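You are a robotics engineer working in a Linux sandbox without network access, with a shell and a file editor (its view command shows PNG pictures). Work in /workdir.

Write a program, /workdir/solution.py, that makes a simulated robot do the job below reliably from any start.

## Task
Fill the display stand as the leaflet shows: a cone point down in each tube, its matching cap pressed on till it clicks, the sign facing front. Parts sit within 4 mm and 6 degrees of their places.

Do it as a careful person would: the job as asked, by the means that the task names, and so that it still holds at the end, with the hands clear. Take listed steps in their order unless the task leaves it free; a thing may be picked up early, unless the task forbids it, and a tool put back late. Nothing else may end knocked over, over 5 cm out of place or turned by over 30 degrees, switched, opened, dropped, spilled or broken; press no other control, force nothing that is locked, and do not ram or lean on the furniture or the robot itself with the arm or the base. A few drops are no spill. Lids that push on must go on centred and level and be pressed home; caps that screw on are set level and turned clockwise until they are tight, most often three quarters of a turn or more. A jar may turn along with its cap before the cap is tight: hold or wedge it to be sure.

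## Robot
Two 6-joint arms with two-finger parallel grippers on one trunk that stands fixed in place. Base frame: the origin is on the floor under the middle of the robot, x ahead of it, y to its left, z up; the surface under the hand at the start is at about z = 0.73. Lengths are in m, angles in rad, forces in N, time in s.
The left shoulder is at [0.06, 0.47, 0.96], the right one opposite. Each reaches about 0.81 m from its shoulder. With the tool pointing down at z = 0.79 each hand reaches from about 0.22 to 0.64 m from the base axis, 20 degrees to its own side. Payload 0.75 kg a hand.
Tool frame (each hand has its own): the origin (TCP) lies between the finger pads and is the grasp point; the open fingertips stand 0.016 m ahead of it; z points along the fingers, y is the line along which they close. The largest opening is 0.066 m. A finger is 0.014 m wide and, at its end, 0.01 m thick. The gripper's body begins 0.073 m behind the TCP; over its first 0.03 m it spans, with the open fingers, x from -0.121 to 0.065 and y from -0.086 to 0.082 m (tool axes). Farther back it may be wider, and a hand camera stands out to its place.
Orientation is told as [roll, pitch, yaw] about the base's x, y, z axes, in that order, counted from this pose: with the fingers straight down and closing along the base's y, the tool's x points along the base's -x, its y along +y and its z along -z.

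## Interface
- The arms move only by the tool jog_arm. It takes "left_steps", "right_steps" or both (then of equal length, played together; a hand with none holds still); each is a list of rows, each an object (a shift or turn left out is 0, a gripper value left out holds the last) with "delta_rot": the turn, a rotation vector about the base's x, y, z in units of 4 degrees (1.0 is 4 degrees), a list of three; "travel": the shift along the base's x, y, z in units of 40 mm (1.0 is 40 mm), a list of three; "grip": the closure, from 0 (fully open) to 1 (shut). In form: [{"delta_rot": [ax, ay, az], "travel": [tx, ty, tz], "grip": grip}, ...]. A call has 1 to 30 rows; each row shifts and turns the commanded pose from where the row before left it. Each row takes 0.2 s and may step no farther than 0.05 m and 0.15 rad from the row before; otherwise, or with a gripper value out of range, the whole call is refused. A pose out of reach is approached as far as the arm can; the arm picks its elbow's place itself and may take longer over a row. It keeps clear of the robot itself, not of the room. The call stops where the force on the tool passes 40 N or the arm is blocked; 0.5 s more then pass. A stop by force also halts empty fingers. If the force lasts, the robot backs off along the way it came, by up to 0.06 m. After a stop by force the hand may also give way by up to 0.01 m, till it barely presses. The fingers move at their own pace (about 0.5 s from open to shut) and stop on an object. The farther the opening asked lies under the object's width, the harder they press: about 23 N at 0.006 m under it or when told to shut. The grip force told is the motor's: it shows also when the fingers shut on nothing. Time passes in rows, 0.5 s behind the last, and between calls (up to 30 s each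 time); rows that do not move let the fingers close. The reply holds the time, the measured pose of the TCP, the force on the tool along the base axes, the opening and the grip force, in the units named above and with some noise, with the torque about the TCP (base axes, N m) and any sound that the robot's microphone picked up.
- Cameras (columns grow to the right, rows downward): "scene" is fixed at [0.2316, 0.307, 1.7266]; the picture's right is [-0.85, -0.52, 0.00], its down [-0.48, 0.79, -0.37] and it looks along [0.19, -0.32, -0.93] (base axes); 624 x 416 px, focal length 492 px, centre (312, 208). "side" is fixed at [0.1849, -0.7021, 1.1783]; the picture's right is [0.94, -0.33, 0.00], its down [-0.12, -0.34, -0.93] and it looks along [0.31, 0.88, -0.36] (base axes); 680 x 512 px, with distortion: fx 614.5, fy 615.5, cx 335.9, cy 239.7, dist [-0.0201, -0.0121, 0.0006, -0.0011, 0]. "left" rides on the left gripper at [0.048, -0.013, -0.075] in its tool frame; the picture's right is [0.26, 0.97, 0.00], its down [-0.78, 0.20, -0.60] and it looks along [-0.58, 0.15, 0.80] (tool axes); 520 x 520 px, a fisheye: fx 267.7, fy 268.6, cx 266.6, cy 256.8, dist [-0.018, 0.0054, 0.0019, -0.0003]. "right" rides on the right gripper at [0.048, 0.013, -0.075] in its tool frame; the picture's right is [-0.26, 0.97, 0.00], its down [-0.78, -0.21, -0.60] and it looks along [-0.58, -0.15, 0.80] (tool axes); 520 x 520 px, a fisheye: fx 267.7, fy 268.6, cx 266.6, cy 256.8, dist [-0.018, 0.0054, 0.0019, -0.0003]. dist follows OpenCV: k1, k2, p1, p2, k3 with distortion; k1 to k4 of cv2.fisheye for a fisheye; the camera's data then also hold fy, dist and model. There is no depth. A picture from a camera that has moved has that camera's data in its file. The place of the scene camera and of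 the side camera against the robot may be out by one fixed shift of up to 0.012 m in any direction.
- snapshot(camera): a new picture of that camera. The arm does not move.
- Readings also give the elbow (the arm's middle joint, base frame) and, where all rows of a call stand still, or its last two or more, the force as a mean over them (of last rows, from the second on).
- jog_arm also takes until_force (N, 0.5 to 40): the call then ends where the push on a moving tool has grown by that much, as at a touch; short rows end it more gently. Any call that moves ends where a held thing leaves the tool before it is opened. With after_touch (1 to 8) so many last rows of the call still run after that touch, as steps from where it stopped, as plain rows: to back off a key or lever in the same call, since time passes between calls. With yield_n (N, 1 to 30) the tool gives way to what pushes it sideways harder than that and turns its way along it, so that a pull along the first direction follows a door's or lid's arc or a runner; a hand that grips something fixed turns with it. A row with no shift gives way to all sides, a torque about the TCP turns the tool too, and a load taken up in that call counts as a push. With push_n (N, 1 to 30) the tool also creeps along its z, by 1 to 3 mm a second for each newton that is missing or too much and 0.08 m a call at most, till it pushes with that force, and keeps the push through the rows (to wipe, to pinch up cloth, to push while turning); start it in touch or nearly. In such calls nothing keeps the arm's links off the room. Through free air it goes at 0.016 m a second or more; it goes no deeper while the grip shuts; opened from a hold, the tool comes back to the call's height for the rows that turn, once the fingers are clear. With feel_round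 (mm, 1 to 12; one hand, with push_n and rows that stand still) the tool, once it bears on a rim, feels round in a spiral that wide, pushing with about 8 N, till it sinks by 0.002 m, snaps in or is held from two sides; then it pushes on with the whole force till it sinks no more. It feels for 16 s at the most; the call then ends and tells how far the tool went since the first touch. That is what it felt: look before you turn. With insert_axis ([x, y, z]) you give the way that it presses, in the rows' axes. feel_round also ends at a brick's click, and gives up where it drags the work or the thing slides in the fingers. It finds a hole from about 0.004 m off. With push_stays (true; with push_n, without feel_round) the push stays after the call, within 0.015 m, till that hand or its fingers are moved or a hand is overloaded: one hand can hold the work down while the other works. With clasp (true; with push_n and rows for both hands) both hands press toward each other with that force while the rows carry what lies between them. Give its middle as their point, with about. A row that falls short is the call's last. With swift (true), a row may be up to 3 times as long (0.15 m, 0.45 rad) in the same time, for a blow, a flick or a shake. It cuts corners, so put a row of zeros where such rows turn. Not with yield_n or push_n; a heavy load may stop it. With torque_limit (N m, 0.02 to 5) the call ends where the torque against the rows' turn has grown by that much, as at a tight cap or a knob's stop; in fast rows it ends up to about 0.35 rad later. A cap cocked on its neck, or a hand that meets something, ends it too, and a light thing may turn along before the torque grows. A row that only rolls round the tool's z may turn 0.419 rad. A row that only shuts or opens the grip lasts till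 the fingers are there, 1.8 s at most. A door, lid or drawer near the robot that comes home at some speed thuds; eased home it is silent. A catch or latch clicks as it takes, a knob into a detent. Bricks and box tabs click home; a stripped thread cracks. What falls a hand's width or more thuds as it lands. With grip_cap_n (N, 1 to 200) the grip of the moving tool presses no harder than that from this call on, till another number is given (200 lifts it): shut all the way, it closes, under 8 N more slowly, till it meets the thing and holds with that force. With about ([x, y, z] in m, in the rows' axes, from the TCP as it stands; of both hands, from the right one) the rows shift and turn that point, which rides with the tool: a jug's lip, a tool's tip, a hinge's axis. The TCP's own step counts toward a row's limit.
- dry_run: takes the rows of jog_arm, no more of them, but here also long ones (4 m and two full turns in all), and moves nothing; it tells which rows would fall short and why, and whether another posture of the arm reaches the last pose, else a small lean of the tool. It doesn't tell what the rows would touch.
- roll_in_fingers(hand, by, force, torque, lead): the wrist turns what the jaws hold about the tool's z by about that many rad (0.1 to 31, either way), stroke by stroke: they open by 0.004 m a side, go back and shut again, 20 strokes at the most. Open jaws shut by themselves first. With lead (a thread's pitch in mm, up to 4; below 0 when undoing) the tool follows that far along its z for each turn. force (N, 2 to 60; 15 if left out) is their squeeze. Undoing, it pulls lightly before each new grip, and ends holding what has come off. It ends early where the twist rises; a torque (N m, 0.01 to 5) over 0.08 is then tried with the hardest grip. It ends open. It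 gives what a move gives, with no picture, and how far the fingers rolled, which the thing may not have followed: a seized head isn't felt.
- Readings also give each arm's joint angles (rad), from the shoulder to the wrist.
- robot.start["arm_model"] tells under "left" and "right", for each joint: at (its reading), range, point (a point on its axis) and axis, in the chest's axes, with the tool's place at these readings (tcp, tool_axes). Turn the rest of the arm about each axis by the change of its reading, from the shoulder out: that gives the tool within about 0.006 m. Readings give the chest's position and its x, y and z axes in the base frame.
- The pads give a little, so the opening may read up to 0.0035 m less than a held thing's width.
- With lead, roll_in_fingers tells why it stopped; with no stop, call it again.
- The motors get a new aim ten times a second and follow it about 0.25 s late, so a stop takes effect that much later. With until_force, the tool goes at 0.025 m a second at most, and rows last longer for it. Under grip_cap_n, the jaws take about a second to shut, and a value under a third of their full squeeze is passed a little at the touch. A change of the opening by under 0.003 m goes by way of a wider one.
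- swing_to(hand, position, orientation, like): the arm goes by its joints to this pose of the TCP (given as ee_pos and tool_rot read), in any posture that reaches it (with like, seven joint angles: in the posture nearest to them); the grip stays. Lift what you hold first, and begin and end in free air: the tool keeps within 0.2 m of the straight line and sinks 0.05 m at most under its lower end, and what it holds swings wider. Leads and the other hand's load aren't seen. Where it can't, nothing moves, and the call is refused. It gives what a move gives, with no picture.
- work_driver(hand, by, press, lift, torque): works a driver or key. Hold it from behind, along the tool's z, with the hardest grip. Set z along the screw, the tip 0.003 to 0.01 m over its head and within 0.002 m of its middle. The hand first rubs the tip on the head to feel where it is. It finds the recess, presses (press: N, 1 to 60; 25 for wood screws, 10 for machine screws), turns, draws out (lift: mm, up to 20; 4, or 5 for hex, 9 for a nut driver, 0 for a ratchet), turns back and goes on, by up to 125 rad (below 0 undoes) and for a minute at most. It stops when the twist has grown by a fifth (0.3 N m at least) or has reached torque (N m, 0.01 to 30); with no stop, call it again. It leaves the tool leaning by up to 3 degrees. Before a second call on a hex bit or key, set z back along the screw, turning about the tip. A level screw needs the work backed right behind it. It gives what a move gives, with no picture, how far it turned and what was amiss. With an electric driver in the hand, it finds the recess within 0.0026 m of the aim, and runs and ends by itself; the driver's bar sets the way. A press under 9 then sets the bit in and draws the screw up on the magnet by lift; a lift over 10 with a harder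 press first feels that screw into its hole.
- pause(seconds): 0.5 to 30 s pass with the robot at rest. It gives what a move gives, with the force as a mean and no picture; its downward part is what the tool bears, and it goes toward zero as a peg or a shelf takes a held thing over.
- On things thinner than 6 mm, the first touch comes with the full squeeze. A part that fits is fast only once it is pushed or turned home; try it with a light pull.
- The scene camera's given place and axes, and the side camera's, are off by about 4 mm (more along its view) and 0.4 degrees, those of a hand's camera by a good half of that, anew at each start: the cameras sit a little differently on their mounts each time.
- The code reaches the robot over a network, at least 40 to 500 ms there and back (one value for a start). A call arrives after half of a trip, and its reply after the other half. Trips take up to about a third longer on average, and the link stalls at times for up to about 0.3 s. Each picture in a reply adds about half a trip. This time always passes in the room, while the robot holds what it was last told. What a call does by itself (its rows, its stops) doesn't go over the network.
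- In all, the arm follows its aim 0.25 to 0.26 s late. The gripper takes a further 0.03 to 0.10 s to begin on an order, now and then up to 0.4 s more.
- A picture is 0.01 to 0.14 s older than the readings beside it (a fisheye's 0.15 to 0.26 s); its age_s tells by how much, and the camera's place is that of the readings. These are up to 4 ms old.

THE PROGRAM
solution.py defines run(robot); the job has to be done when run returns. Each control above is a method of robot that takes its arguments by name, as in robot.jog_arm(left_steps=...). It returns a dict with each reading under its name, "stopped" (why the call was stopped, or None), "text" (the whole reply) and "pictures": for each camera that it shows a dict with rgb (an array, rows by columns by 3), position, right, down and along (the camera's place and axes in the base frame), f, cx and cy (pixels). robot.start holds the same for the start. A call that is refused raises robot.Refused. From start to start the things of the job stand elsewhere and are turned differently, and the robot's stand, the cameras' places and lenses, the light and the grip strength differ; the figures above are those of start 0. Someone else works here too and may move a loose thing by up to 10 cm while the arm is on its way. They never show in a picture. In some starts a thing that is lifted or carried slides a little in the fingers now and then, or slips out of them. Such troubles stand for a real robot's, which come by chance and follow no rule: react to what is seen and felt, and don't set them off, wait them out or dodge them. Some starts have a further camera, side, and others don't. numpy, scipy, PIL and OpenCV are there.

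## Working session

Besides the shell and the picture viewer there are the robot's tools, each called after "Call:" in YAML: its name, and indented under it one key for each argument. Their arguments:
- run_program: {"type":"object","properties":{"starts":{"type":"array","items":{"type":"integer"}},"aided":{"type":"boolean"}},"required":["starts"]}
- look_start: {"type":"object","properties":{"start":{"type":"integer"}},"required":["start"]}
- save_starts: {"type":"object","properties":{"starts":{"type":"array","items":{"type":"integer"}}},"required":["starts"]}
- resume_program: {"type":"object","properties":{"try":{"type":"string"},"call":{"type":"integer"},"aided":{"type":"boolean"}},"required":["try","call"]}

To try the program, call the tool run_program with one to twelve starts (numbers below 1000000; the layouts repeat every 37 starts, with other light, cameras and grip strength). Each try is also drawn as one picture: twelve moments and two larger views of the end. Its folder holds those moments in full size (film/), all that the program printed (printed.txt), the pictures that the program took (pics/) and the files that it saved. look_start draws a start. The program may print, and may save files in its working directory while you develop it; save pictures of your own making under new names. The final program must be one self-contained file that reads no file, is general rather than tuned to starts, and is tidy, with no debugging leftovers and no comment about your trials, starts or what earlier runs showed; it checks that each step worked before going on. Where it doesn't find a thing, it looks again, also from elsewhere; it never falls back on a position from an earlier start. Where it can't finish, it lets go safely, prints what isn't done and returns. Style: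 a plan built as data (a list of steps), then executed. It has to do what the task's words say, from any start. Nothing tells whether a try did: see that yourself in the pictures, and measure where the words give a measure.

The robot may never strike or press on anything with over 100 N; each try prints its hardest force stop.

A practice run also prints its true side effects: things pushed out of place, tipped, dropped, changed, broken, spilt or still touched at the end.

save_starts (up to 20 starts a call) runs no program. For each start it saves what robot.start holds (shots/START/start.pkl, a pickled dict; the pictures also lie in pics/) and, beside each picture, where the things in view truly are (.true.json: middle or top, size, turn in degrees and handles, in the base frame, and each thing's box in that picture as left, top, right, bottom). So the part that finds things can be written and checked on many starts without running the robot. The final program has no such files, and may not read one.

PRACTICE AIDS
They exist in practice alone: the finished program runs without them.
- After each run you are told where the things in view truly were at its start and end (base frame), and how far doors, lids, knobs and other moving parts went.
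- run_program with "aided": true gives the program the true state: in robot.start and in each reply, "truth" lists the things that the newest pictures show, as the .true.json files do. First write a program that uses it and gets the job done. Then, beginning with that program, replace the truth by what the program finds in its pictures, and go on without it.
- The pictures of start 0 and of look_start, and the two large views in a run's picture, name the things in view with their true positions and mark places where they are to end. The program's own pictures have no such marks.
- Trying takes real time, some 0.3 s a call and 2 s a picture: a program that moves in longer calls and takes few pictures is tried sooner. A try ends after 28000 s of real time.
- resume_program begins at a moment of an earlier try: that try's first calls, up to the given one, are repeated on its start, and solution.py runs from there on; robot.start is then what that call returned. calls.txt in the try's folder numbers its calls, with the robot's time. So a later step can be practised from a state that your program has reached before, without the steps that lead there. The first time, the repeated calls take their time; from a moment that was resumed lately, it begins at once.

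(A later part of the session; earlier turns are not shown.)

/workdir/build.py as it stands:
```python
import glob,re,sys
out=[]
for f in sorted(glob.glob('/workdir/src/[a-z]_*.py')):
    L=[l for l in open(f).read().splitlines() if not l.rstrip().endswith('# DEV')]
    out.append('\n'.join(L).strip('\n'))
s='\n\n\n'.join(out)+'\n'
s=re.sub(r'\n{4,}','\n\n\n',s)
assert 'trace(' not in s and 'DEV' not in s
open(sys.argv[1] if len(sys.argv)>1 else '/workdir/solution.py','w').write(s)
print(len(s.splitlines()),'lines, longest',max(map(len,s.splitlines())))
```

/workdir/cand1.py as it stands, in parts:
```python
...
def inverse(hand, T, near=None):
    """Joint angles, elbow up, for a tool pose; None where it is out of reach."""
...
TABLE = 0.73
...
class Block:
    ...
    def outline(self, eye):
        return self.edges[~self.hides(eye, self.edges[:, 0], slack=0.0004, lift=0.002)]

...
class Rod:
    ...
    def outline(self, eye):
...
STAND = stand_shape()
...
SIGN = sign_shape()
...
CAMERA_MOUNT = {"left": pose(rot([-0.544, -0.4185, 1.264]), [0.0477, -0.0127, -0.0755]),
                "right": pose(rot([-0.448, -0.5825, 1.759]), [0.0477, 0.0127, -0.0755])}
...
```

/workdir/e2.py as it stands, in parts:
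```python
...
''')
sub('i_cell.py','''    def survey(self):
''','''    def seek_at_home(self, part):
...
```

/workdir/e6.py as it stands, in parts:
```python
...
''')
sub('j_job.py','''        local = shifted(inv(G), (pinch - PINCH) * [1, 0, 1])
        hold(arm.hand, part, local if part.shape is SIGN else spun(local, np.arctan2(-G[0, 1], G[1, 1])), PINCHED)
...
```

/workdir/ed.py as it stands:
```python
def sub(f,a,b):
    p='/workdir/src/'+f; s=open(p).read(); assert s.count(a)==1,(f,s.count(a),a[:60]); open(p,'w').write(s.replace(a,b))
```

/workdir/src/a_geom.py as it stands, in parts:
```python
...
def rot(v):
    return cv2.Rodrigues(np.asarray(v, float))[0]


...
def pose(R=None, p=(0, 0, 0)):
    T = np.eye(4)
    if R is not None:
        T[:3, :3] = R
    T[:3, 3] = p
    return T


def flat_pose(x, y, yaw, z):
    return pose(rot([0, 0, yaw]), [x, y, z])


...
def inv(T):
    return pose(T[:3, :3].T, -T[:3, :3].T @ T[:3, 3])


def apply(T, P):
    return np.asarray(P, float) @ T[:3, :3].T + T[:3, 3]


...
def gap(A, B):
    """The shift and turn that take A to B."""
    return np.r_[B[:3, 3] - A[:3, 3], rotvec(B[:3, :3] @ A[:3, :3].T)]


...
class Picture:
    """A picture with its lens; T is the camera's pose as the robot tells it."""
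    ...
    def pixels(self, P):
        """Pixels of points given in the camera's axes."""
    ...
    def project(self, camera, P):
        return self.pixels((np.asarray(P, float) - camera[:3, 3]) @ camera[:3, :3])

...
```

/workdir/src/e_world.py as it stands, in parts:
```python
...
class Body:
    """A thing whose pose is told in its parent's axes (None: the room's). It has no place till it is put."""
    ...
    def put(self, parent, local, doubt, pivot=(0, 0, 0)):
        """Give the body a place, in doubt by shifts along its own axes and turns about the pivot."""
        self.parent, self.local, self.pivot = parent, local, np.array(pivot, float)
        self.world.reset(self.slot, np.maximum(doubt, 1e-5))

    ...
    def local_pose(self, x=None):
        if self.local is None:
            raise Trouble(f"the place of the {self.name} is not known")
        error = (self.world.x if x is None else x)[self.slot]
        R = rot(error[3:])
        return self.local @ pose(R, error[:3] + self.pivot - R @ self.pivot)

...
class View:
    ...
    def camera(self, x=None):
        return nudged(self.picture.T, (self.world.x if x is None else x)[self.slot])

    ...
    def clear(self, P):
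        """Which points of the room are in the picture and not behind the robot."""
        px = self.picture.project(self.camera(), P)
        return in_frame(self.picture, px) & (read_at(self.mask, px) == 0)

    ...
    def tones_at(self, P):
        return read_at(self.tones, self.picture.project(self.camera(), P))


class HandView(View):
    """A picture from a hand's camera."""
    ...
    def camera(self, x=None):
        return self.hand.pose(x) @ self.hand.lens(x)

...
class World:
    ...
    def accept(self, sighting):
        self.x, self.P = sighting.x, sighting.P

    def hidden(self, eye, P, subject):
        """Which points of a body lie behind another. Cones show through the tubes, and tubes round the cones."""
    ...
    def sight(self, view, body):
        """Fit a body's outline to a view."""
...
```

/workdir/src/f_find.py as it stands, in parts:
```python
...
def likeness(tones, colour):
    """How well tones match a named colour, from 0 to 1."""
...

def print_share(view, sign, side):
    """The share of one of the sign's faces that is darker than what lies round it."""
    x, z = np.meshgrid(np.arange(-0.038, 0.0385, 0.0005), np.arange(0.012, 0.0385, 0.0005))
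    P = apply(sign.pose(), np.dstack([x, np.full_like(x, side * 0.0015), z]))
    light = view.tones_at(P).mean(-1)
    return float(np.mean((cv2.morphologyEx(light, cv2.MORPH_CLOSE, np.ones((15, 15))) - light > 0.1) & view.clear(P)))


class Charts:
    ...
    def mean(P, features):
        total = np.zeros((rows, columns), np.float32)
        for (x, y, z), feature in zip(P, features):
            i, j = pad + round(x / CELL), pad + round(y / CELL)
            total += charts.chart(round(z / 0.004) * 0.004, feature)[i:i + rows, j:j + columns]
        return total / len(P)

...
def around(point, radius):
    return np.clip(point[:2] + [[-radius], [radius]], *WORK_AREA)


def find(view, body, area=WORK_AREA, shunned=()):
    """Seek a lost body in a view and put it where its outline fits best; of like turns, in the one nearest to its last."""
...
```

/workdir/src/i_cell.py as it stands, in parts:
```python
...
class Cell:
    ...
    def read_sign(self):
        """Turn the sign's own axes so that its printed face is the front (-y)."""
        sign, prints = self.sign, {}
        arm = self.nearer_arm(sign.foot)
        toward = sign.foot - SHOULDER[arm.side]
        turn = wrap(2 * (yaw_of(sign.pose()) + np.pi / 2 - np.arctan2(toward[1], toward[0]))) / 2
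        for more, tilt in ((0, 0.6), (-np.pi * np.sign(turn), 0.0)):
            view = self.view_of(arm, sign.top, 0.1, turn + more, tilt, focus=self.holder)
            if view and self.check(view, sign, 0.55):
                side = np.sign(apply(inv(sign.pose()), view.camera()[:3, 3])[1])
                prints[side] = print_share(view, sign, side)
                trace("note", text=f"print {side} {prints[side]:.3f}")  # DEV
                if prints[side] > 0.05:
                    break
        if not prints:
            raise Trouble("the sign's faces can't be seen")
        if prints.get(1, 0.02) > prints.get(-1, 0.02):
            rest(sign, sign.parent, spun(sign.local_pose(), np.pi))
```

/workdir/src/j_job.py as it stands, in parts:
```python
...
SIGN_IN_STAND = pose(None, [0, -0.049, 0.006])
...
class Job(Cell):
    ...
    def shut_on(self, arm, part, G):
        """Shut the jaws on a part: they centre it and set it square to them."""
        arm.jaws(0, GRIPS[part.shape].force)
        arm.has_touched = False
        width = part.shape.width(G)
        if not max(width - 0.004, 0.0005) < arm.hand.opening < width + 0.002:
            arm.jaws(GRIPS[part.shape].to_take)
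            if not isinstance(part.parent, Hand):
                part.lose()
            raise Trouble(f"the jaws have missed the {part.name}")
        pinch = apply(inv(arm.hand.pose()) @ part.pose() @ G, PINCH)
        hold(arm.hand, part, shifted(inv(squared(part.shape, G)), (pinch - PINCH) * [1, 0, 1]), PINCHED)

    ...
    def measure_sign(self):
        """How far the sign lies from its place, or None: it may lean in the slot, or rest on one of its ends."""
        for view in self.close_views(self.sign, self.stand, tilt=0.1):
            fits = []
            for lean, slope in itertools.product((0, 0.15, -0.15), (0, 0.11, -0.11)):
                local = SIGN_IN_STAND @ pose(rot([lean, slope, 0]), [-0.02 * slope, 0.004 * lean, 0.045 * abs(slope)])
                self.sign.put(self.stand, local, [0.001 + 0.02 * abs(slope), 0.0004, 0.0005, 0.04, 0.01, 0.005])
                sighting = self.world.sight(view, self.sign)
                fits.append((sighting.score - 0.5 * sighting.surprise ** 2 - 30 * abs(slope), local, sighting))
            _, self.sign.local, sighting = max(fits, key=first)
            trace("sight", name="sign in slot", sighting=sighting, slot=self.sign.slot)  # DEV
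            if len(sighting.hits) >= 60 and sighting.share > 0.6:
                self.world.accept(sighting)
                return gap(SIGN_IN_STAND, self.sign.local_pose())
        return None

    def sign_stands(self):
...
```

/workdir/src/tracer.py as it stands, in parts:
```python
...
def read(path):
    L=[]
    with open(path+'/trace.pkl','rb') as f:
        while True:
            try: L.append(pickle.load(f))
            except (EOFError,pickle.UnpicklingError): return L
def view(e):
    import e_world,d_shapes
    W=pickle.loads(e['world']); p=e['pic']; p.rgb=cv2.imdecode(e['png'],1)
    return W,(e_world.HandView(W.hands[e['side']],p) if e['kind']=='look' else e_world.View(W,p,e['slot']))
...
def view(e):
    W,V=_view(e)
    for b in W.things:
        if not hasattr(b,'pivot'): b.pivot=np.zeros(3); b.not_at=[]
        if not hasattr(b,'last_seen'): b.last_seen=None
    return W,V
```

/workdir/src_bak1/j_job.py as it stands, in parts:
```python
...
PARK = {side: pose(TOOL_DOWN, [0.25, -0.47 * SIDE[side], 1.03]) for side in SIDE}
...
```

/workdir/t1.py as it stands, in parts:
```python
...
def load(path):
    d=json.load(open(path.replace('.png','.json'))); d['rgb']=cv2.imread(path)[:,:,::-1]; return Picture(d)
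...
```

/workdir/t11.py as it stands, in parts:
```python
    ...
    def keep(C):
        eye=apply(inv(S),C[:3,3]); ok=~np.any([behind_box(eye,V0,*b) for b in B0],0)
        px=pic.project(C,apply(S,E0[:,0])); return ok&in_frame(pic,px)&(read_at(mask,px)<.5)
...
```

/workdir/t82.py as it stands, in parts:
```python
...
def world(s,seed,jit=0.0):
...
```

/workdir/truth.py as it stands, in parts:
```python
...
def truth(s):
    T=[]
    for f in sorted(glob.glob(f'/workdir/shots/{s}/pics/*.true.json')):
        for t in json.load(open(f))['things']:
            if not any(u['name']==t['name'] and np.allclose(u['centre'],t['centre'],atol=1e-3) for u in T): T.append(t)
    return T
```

```bash
cd /workdir && python - <<'E'
from ed import sub
sub('j_job.py','max(width - 0.004, 0.0005) <','max(width - 0.004, 0.001) <')
E
grep -l "sign in slot" runs/*/log.txt | while read f; do d=$(dirname $f); [ -f $d/trace.pkl ] && echo $d; done | tr '\n' ' '; echo; grep -n "yellow" src/*.py; cat exp.py; ls runs/034_start434/pics | tail -20; cat runs/034_start434/printed.txt; df -h . | tail -1
```

```text
runs/018_start0 runs/018_start15 runs/024_start100 runs/031_start220 runs/031_start221 runs/031_start229 runs/031_start231 runs/031_start232 runs/031_start234 runs/031_start235 runs/031_start236 runs/031_start266 runs/031_start303 runs/031_start340 runs/031_start377 runs/035_start471 
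src/f_find.py:10:HUES = {"green": 2.41, "brown": 0.47, "yellow": 0.98, "pink": -0.52}
import sys; sys.path.insert(0,'/workdir'); sys.path.insert(0,'/workdir/src')
from dev import *
import tracer
from h_plan import *
from truth import truth
def layout(robot):
    T=robot.start['truth']; T=T['things'] if isinstance(T,dict) else T
    c=[t for t in T if 'sign' in t['name']][0]['centre']
    return min(range(37),key=lambda s:np.linalg.norm(np.array([t for t in truth(s) if 'sign' in t['name']][0]['centre'])-c))
def mk(W,name,shape,parent,local,doubt,colour=None):
    b=Body(W,name,shape,colour); b.put(parent,local,doubt); return b
FREE=np.array([.01,.01,0,0,0,.05])
def build(W,s):
    T=truth(s); B={}
    for name,key,shape in (('stand','stand',STAND),('tube rack','tube',TUBE_RACK),('cone rack','cone',CONE_RACK),('holder','sign',SIGN_HOLDER)):
        t=[t for t in T if key in t['name']]; B[name]=mk(W,name,shape,None,flat_pose(*np.mean([u['centre'][:2] for u in t],0),np.radians(t[0]['yaw']),TABLE),FREE*.3)
    B['tubes']=[mk(W,'tube',TUBE,B['tube rack'],pose(None,p),[.0004,.0004,1e-5,.006,.006,1e-5]) for p in TUBE_RACK.seats]
    B['cones']=[mk(W,'cone',CONE,B['cone rack'],pose(None,p),[.0004,.0004,1e-5,.01,.01,1e-5]) for p in CONE_RACK.seats]
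    B['sign']=mk(W,'sign',SIGN,B['holder'],pose(None,SIGN_HOLDER.seats[0]),[.001,.0004,1e-5,.01,1e-5,.005])
    B['caps']=[mk(W,'cap',CAP,None,flat_pose(*t['centre'][:2],0,TABLE),[.003,.003,1e-5,1e-5,1e-5,1e-5],t['name']) for t in T if 'cap' in t['name']]
    return B
517_right.json
517_right.png
519_right.json
519_right.png
521_right.json
521_right.png
532_right.json
532_right.png
534_right.json
534_right.png
536_right.json
536_right.png
540_left.json
540_left.png
544_right.json
544_right.png
546_right.json
546_right.png
554_right.json
554_right.png
stand the sign in its slot: the sign catches on the rim
stand the sign in its slot: the sign catches on the rim
stand the sign in its slot: the stand is not where it was
done
/dev/vda        252G  7.5G   74G  10% /
```

```bash
cd /workdir && cat > t98.py <<'E'
import sys,os
from exp import *
import tracer,pickle
from j_job import *
runs="018_start0 018_start15 024_start100 031_start220 031_start221 031_start229 031_start231 031_start232 031_start234 031_start235 031_start236 031_start266 031_start303 031_start340 031_start377 035_start471".split()
tiles=[]; keep=[]
for r in runs:
    L=[e for e in tracer.read('runs/'+r) if e['kind']=='look']
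    e=L[-1]; keep.append((r,dict(e)))
    try: W,V=tracer.view(e)
    except Exception as x: print(r,x); continue
    sign=[b for b in W.things if b.name=='sign'][0]
    eye=apply(inv(sign.pose()),V.camera()[:3,3])
    x,z=np.meshgrid(np.arange(-0.04,0.0405,0.004),np.arange(0.014,0.0405,0.004))
    P=apply(sign.pose(),np.dstack([x,np.full_like(x,np.sign(eye[1])*0.0015),z]).reshape(-1,3))
    ok=V.clear(P)&~W.hidden(V.camera()[:3,3],P,sign)
    t=V.tones_at(P)
    a,b=t[:,0]-(t[:,1]+t[:,2])/2,0.866*(t[:,1]-t[:,2])
    print(r,'eye',(eye*1000).round(),ok.sum(),'yellow mean %.2f med %.2f'%(likeness(t[ok],'yellow').mean(),np.median(likeness(t[ok],'yellow'))),'green %.2f'%likeness(t[ok],'green').mean(),'hue %.2f sat %.2f'%(np.median(np.arctan2(b,a)[ok]),np.median(np.hypot(a,b)[ok])))
    im=V.picture.rgb.copy()
    for p in V.picture.project(V.camera(),P[ok]): cv2.circle(im,(int(round(p[0])),int(round(p[1]))),0,(255,0,0))
    tiles.append(cv2.resize(im,(400,400)))
pickle.dump(keep,open('signlast.pkl','wb'))
while len(tiles)%4: tiles.append(0*tiles[0])
cv2.imwrite('v/a.png',np.vstack([np.hstack(tiles[i:i+4]) for i in range(0,len(tiles),4)])[:,:,::-1])
E
export OMP_NUM_THREADS=1 OPENBLAS_NUM_THREADS=1; python t98.py
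```

```text
018_start0 eye [  5.  -9. 152.] 147 yellow mean 0.89 med 0.91 green 0.00 hue 1.07 sat 0.54
018_start15 eye [ 88. -20. 151.] 87 yellow mean 0.91 med 0.92 green 0.00 hue 1.06 sat 0.61
024_start100 eye [ 83. -21. 232.] 147 yellow mean 0.93 med 0.95 green 0.00 hue 1.01 sat 0.62
031_start220 eye [-57. -61. 236.] 147 yellow mean 0.88 med 0.90 green 0.00 hue 1.08 sat 0.60
031_start221 eye [-123.  -17.  225.] 147 yellow mean 0.91 med 0.93 green 0.00 hue 1.02 sat 0.55
031_start229 eye [ 62. -60. 239.] 147 yellow mean 0.92 med 0.92 green 0.00 hue 1.06 sat 0.64
031_start231 eye [-19. -34. 254.] 147 yellow mean 0.94 med 0.95 green 0.00 hue 1.03 sat 0.67
031_start232 eye [-42. -52. 245.] 147 yellow mean 0.84 med 0.86 green 0.00 hue 1.12 sat 0.60
031_start234 eye [ 83. -90. 223.] 147 yellow mean 0.94 med 0.95 green 0.00 hue 1.00 sat 0.63
031_start235 eye [ 89. -39. 239.] 147 yellow mean 0.92 med 0.94 green 0.00 hue 1.04 sat 0.67
031_start236 eye [-133.   34.  211.] 147 yellow mean 0.94 med 0.94 green 0.00 hue 0.94 sat 0.64
031_start266 eye [ 64. -58. 240.] 147 yellow mean 0.95 med 0.95 green 0.00 hue 1.01 sat 0.63
031_start303 eye [ 64. -57. 238.] 147 yellow mean 0.91 med 0.94 green 0.00 hue 1.03 sat 0.61
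031_start340 eye [ 64. -57. 239.] 147 yellow mean 0.93 med 0.94 green 0.00 hue 1.04 sat 0.64
031_start377 eye [ 63. -59. 240.] 147 yellow mean 0.93 med 0.94 green 0.00 hue 1.02 sat 0.60
035_start471 eye [131.  38. 216.] 147 yellow mean 0.96 med 0.96 green 0.00 hue 0.98 sat 0.68
```

```bash
cd /workdir && python - <<'E'
from ed import sub
sub('f_find.py','''def print_share(view, sign, side):
    """The share of one of the sign's faces that is darker than what lies round it."""
    x, z = np.meshgrid(np.arange(-0.038, 0.0385, 0.0005), np.arange(0.012, 0.0385, 0.0005))
    P = apply(sign.pose(), np.dstack([x, np.full_like(x, side * 0.0015), z]))
    light''','''def facing(view, sign):
    """Which of the sign's faces a view shows: -1 or 1, along the sign's own y."""
    return np.sign(apply(inv(sign.pose()), view.camera()[:3, 3])[1])


def sign_face(view, sign):
    x, z = np.meshgrid(np.arange(-0.038, 0.0385, 0.0005), np.arange(0.012, 0.0385, 0.0005))
    return apply(sign.pose(), np.dstack([x, np.full_like(x, facing(view, sign) * 0.0015), z]))


def is_yellow(view, sign):
    P = sign_face(view, sign)
    clear = view.clear(P)
    return np.sum(likeness(view.tones_at(P), "yellow") * clear) > 0.45 * clear.sum()


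def print_share(view, sign):
    """The share of the sign's face that is darker than what lies round it."""
    P = sign_face(view, sign)
    light''')
sub('i_cell.py','''                side = np.sign(apply(inv(sign.pose()), view.camera()[:3, 3])[1])
                prints[side] = print_share(view, sign, side)
''','''                side = facing(view, sign)
                prints[side] = print_share(view, sign)
''')
sub('j_job.py','''                self.world.accept(sighting)
                return gap(SIGN_IN_STAND, self.sign.local_pose())
''','''                self.world.accept(sighting)
                if is_yellow(view, self.sign):
                    return gap(SIGN_IN_STAND, self.sign.local_pose())
''')
E
cat > t99.py <<'E'
from exp import *
import tracer,pickle
from j_job import *
for r,e in pickle.load(open('signlast.pkl','rb')):
    W,V=tracer.view(e); sign=[b for b in W.things if b.name=='sign'][0]
    P=sign_face(V,sign); c=V.clear(P); y=np.sum(likeness(V.tones_at(P),'yellow')*c)/c.sum()
    # as measure_sign does it
    stand=sign.parent; fits=[]
    for lean, slope in itertools.product((0, 0.15, -0.15), (0, 0.11, -0.11)):
        local = SIGN_IN_STAND @ pose(rot([lean, slope, 0]), [-0.02 * slope, 0.004 * lean, 0.045 * abs(slope)])
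        sign.put(stand, local, [0.001 + 0.02 * abs(slope), 0.0004, 0.0005, 0.04, 0.01, 0.005])
        s = W.sight(V, sign)
        fits.append((s.score - 0.5 * s.surprise ** 2 - 30 * abs(slope), local, s))
    _, sign.local, s = max(fits, key=first); W.accept(s)
    P=sign_face(V,sign); c=V.clear(P); y2=np.sum(likeness(V.tones_at(P),'yellow')*c)/c.sum()
    print(r,'%.2f %.2f'%(y,y2),is_yellow(V,sign),'%.2f/%d'%(s.share,len(s.hits)))
E
export OMP_NUM_THREADS=1 OPENBLAS_NUM_THREADS=1; python t99.py; cat endviews.py; python endviews.py 034
```

```text
018_start0 0.89 0.89 True 0.86/84
018_start15 0.92 0.92 True 0.97/88
024_start100 0.93 0.95 True 0.93/102
031_start220 0.89 0.87 True 0.98/102
031_start221 0.92 0.89 True 0.87/101
031_start229 0.92 0.92 True 0.97/102
031_start231 0.94 0.94 True 0.99/92
031_start232 0.85 0.86 True 0.95/101
031_start234 0.94 0.94 True 0.96/101
031_start235 0.94 0.93 True 0.97/100
031_start236 0.94 0.94 True 0.99/101
031_start266 0.95 0.95 True 0.98/102
031_start303 0.91 0.95 True 1.00/101
031_start340 0.94 0.93 True 0.97/102
031_start377 0.94 0.93 True 0.99/101
035_start471 0.96 0.96 True 0.99/101
import sys,glob,cv2,numpy as np,json
run=sys.argv[1]; tiles=[]
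for d in sorted(glob.glob(f'runs/{run}_start*')):
    fs=sorted(glob.glob(d+'/film/*.png')); im=cv2.imread(fs[-1]); im0=cv2.imread(fs[0])
    hsv=cv2.cvtColor(im,cv2.COLOR_BGR2HSV)
    m=((hsv[...,0]>45)&(hsv[...,0]<90)&(hsv[...,1]>50)).astype(np.uint8); m=cv2.morphologyEx(m,cv2.MORPH_CLOSE,np.ones((11,11)))
    diff=np.abs(im.astype(int)-im0).sum(2)>90
    n,l,st,c=cv2.connectedComponentsWithStats(m)
    k=max(range(1,n),key=lambda k:(st[k,4]>500)*(diff[l==k].sum()+0.02*st[k,4])); x,y=c[k].astype(int); r=60
    im=cv2.copyMakeBorder(im,r,r,r,r,0); t=cv2.resize(im[y:y+2*r,x:x+2*r],(320,320),interpolation=cv2.INTER_CUBIC)
    cv2.putText(t,d.split('start')[1],(5,20),0,.7,(0,255,255),2); tiles.append(t)
while len(tiles)%4: tiles.append(np.zeros_like(tiles[0]))
cv2.imwrite('v/end.png',np.vstack([np.hstack(tiles[i:i+4]) for i in range(0,len(tiles),4)]))
```

View /workdir/v/end.png

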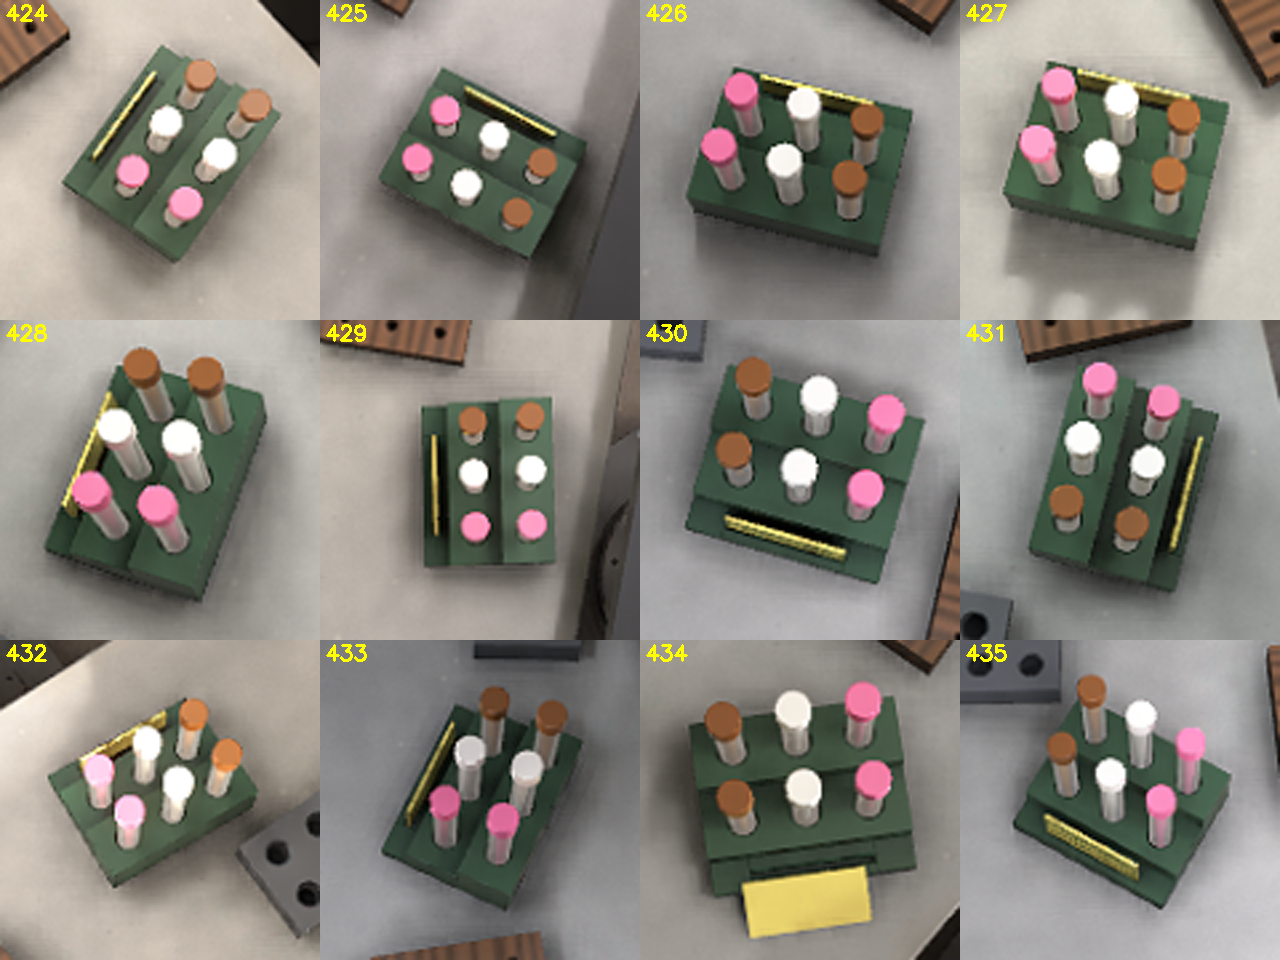

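```bash
cd /workdir && python - <<'E'
import cv2,numpy as np
ims=[cv2.imread(f'runs/034_start434/pics/{n}_right.png') for n in (544,546,554)]
cv2.imwrite('v/a.png',np.hstack(ims))
E
tail -25 runs/034_start434/calls.txt | cut -c1-200; cat runs/034_start434/pics/554_right.json; ls runs/034_start434
```

```text
479 1029.3 s jog_arm
480 1032.0 s jog_arm
481 1032.1 s snapshot
482 1034.5 s jog_arm
483 1034.7 s snapshot
484 1039.8 s jog_arm
485 1040.0 s snapshot
486 1042.6 s jog_arm
487 1049.2 s jog_arm
488 1053.4 s jog_arm
489 1053.6 s snapshot
490 1065.7 s jog_arm
491 1072.3 s jog_arm
492 1072.4 s snapshot
493 1074.8 s jog_arm
494 1074.9 s snapshot
495 1077.4 s jog_arm
496 1078.6 s jog_arm
497 1079.9 s jog_arm
498 1081.8 s jog_arm
499 1084.6 s jog_arm
500 1087.8 s jog_arm
501 1090.5 s jog_arm
502 1090.7 s snapshot
503 1098.1 s jog_arm
{"position": [0.3014, 0.0367, 0.9577], "right": [-0.7742, 0.6179, 0.1369], "down": [0.4002, 0.3103, 0.8623], "along": [0.4903, 0.7224, -0.4876], "f": 267.7, "cx": 266.6, "cy": 256.8, "fy": 268.6, "dist": [-0.018, 0.0054, 0.0019, -0.0003], "model": "fisheye", "age_s": 0.232}calls.txt
film
film.png
pics
printed.txt
solution.py
```

View /workdir/v/a.png

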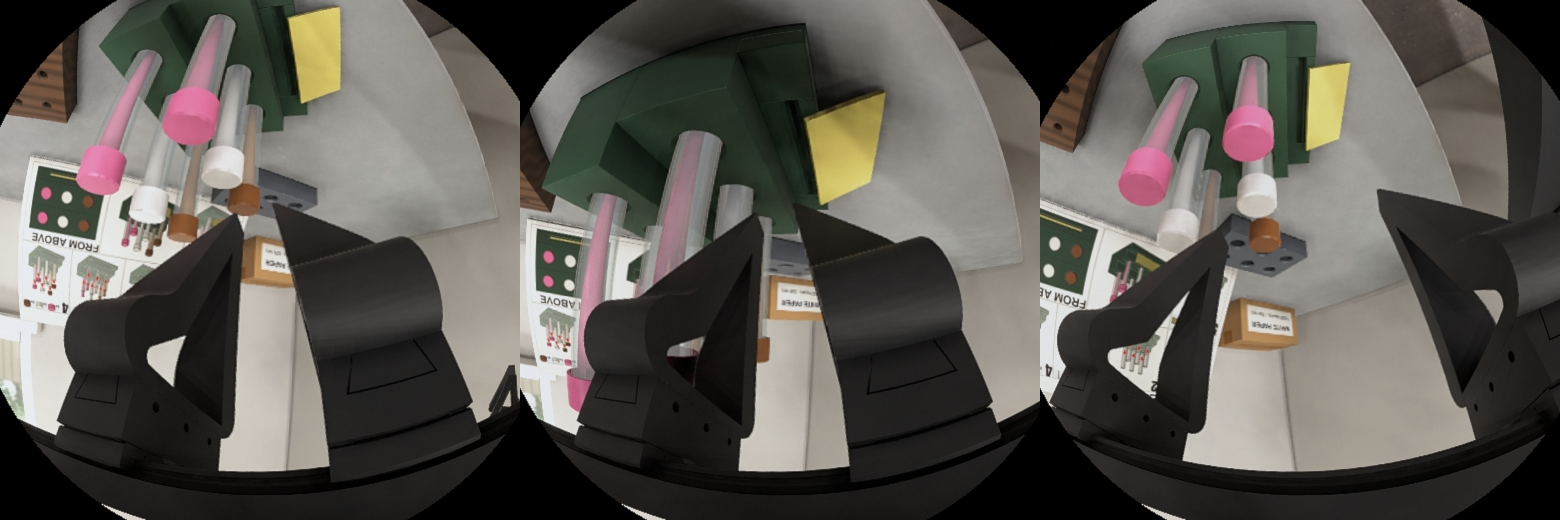

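```bash
cd /workdir && cat > t100.py <<'E'
from exp import *
import tracer,pickle,json
from j_job import *
import builtins; builtins.trace=lambda *a,**k:None
tiles=[]
for n in (544,546,554):
    d=json.load(open(f'runs/034_start434/pics/{n}_right.json')); d['rgb']=cv2.imread(f'runs/034_start434/pics/{n}_right.png')[:,:,::-1]
    p=Picture(d); W=World(); h=W.hands['right']
    h.read(inverse('right',p.T@inv(CAMERA_MOUNT['right']),None)); W.hands['left'].read(inverse('left',PARK['left'],None))
    h.opening=0.066 if n==554 else 0.015
    V=HandView(h,p); stand=Body(W,'stand',STAND); sign=Body(W,'sign',SIGN)
    print(n,find(V,stand,around(p.T[:3,3],0.15)))
    if not stand.known: continue
    for _ in range(2): s=W.sight(V,stand); W.accept(s)
    print(' stand %.2f/%d'%(s.share,len(s.hits)))
    fits=[]
    for lean, slope in itertools.product((0, 0.15, -0.15), (0, 0.11, -0.11)):
        local = SIGN_IN_STAND @ pose(rot([lean, slope, 0]), [-0.02 * slope, 0.004 * lean, 0.045 * abs(slope)])
        sign.put(stand, local, [0.001 + 0.02 * abs(slope), 0.0004, 0.0005, 0.04, 0.01, 0.005])
        s = W.sight(V, sign)
        fits.append((s.score - 0.5 * s.surprise ** 2 - 30 * abs(slope), local, s))
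    _, sign.local, s = max(fits, key=first); W.accept(s)
    P=sign_face(V,sign); c=V.clear(P); y2=np.sum(likeness(V.tones_at(P),'yellow')*c)/c.sum()
    print(' yellow %.2f'%y2,is_yellow(V,sign),'%.2f/%d'%(s.share,len(s.hits)),gap(SIGN_IN_STAND,sign.local_pose()).round(3))
    im=p.rgb.copy()
    for b,col in ((stand,(0,255,255)),(sign,(255,0,0))):
        for q in p.pixels(W.sight(V,b).outline[:,0]): cv2.circle(im,(int(round(q[0])),int(round(q[1]))),0,col)
    tiles.append(cv2.resize(im[:260,100:400],None,fx=2,fy=2))
cv2.imwrite('v/a.png',np.hstack(tiles)[:,:,::-1])
E
export OMP_NUM_THREADS=1 OPENBLAS_NUM_THREADS=1; python t100.py
```

```text
544 False
546 False
554 FalseTraceback (most recent call last):
  File "/workdir/t100.py", line 29, in <module>
    cv2.imwrite('v/a.png',np.hstack(tiles)[:,:,::-1])
                          ~~~~~~~~~^^^^^^^
    return _nx.concatenate(arrs, 1, dtype=dtype, casting=casting)
           ~~~~~~~~~~~~~~~^^^^^^^^^^^^^^^^^^^^^^^^^^^^^^^^^^^^^^^
ValueError: need at least one array to concatenate
```

```bash
cd /workdir && python - <<'E'
s=open('t100.py').read()
s=s.replace("""    print(n,find(V,stand,around(p.T[:3,3],0.15)))
    if not stand.known: continue
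""","""    t=[t for t in truth(27) if 'stand' in t['name']][0]; best=None; x0,P0=W.x.copy(),W.P.copy()
    for dx,dy,da in itertools.product((-.015,0,.015),(-.015,0,.015),(-.1,0,.1)):
        W.x,W.P=x0.copy(),P0.copy()
        stand.put(None,flat_pose(t['centre'][0]+dx,t['centre'][1]+dy,np.radians(t['yaw'])+da,TABLE),[.004,.004,0,0,0,.04])
        s=W.sight(V,stand)
        if best is None or s.score>best[0].score: best=s,stand.local
    stand.local=best[1]; W.accept(best[0])
""")
open('t100.py','w').write(s)
E
export OMP_NUM_THREADS=1 OPENBLAS_NUM_THREADS=1; python t100.py
```

```text
 stand 0.41/212
 yellow 0.00 False 0.71/62 [-0.004 -0.     0.005 -0.011  0.11   0.004]
 stand 0.50/271
 yellow 0.00 False 0.72/39 [-0.003  0.001  0.005  0.189  0.11  -0.001]
 stand 0.48/363
 yellow 0.04 False 0.64/101 [ 0.001 -0.     0.     0.005  0.008 -0.004]
```

View /workdir/v/a.png

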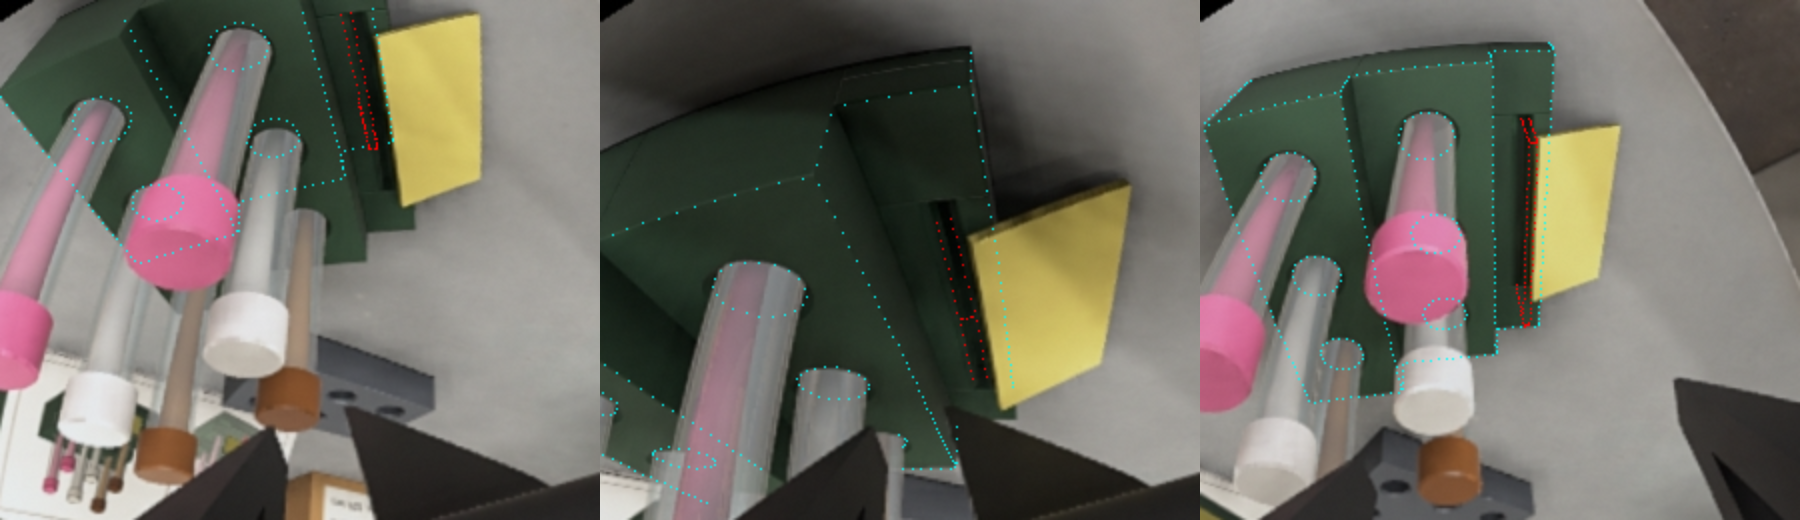

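```bash
cd /workdir && cp -r src src_bak7 && python build.py && cp solution.py cand_036.py && python -c "
import ast,sys
ast.parse(open('solution.py').read()); import solution; print('ok')" && python -m pyflakes solution.py 2>&1 | head
```

```text
2354 lines, longest 130
ok
python3.13: No module named pyflakes
```

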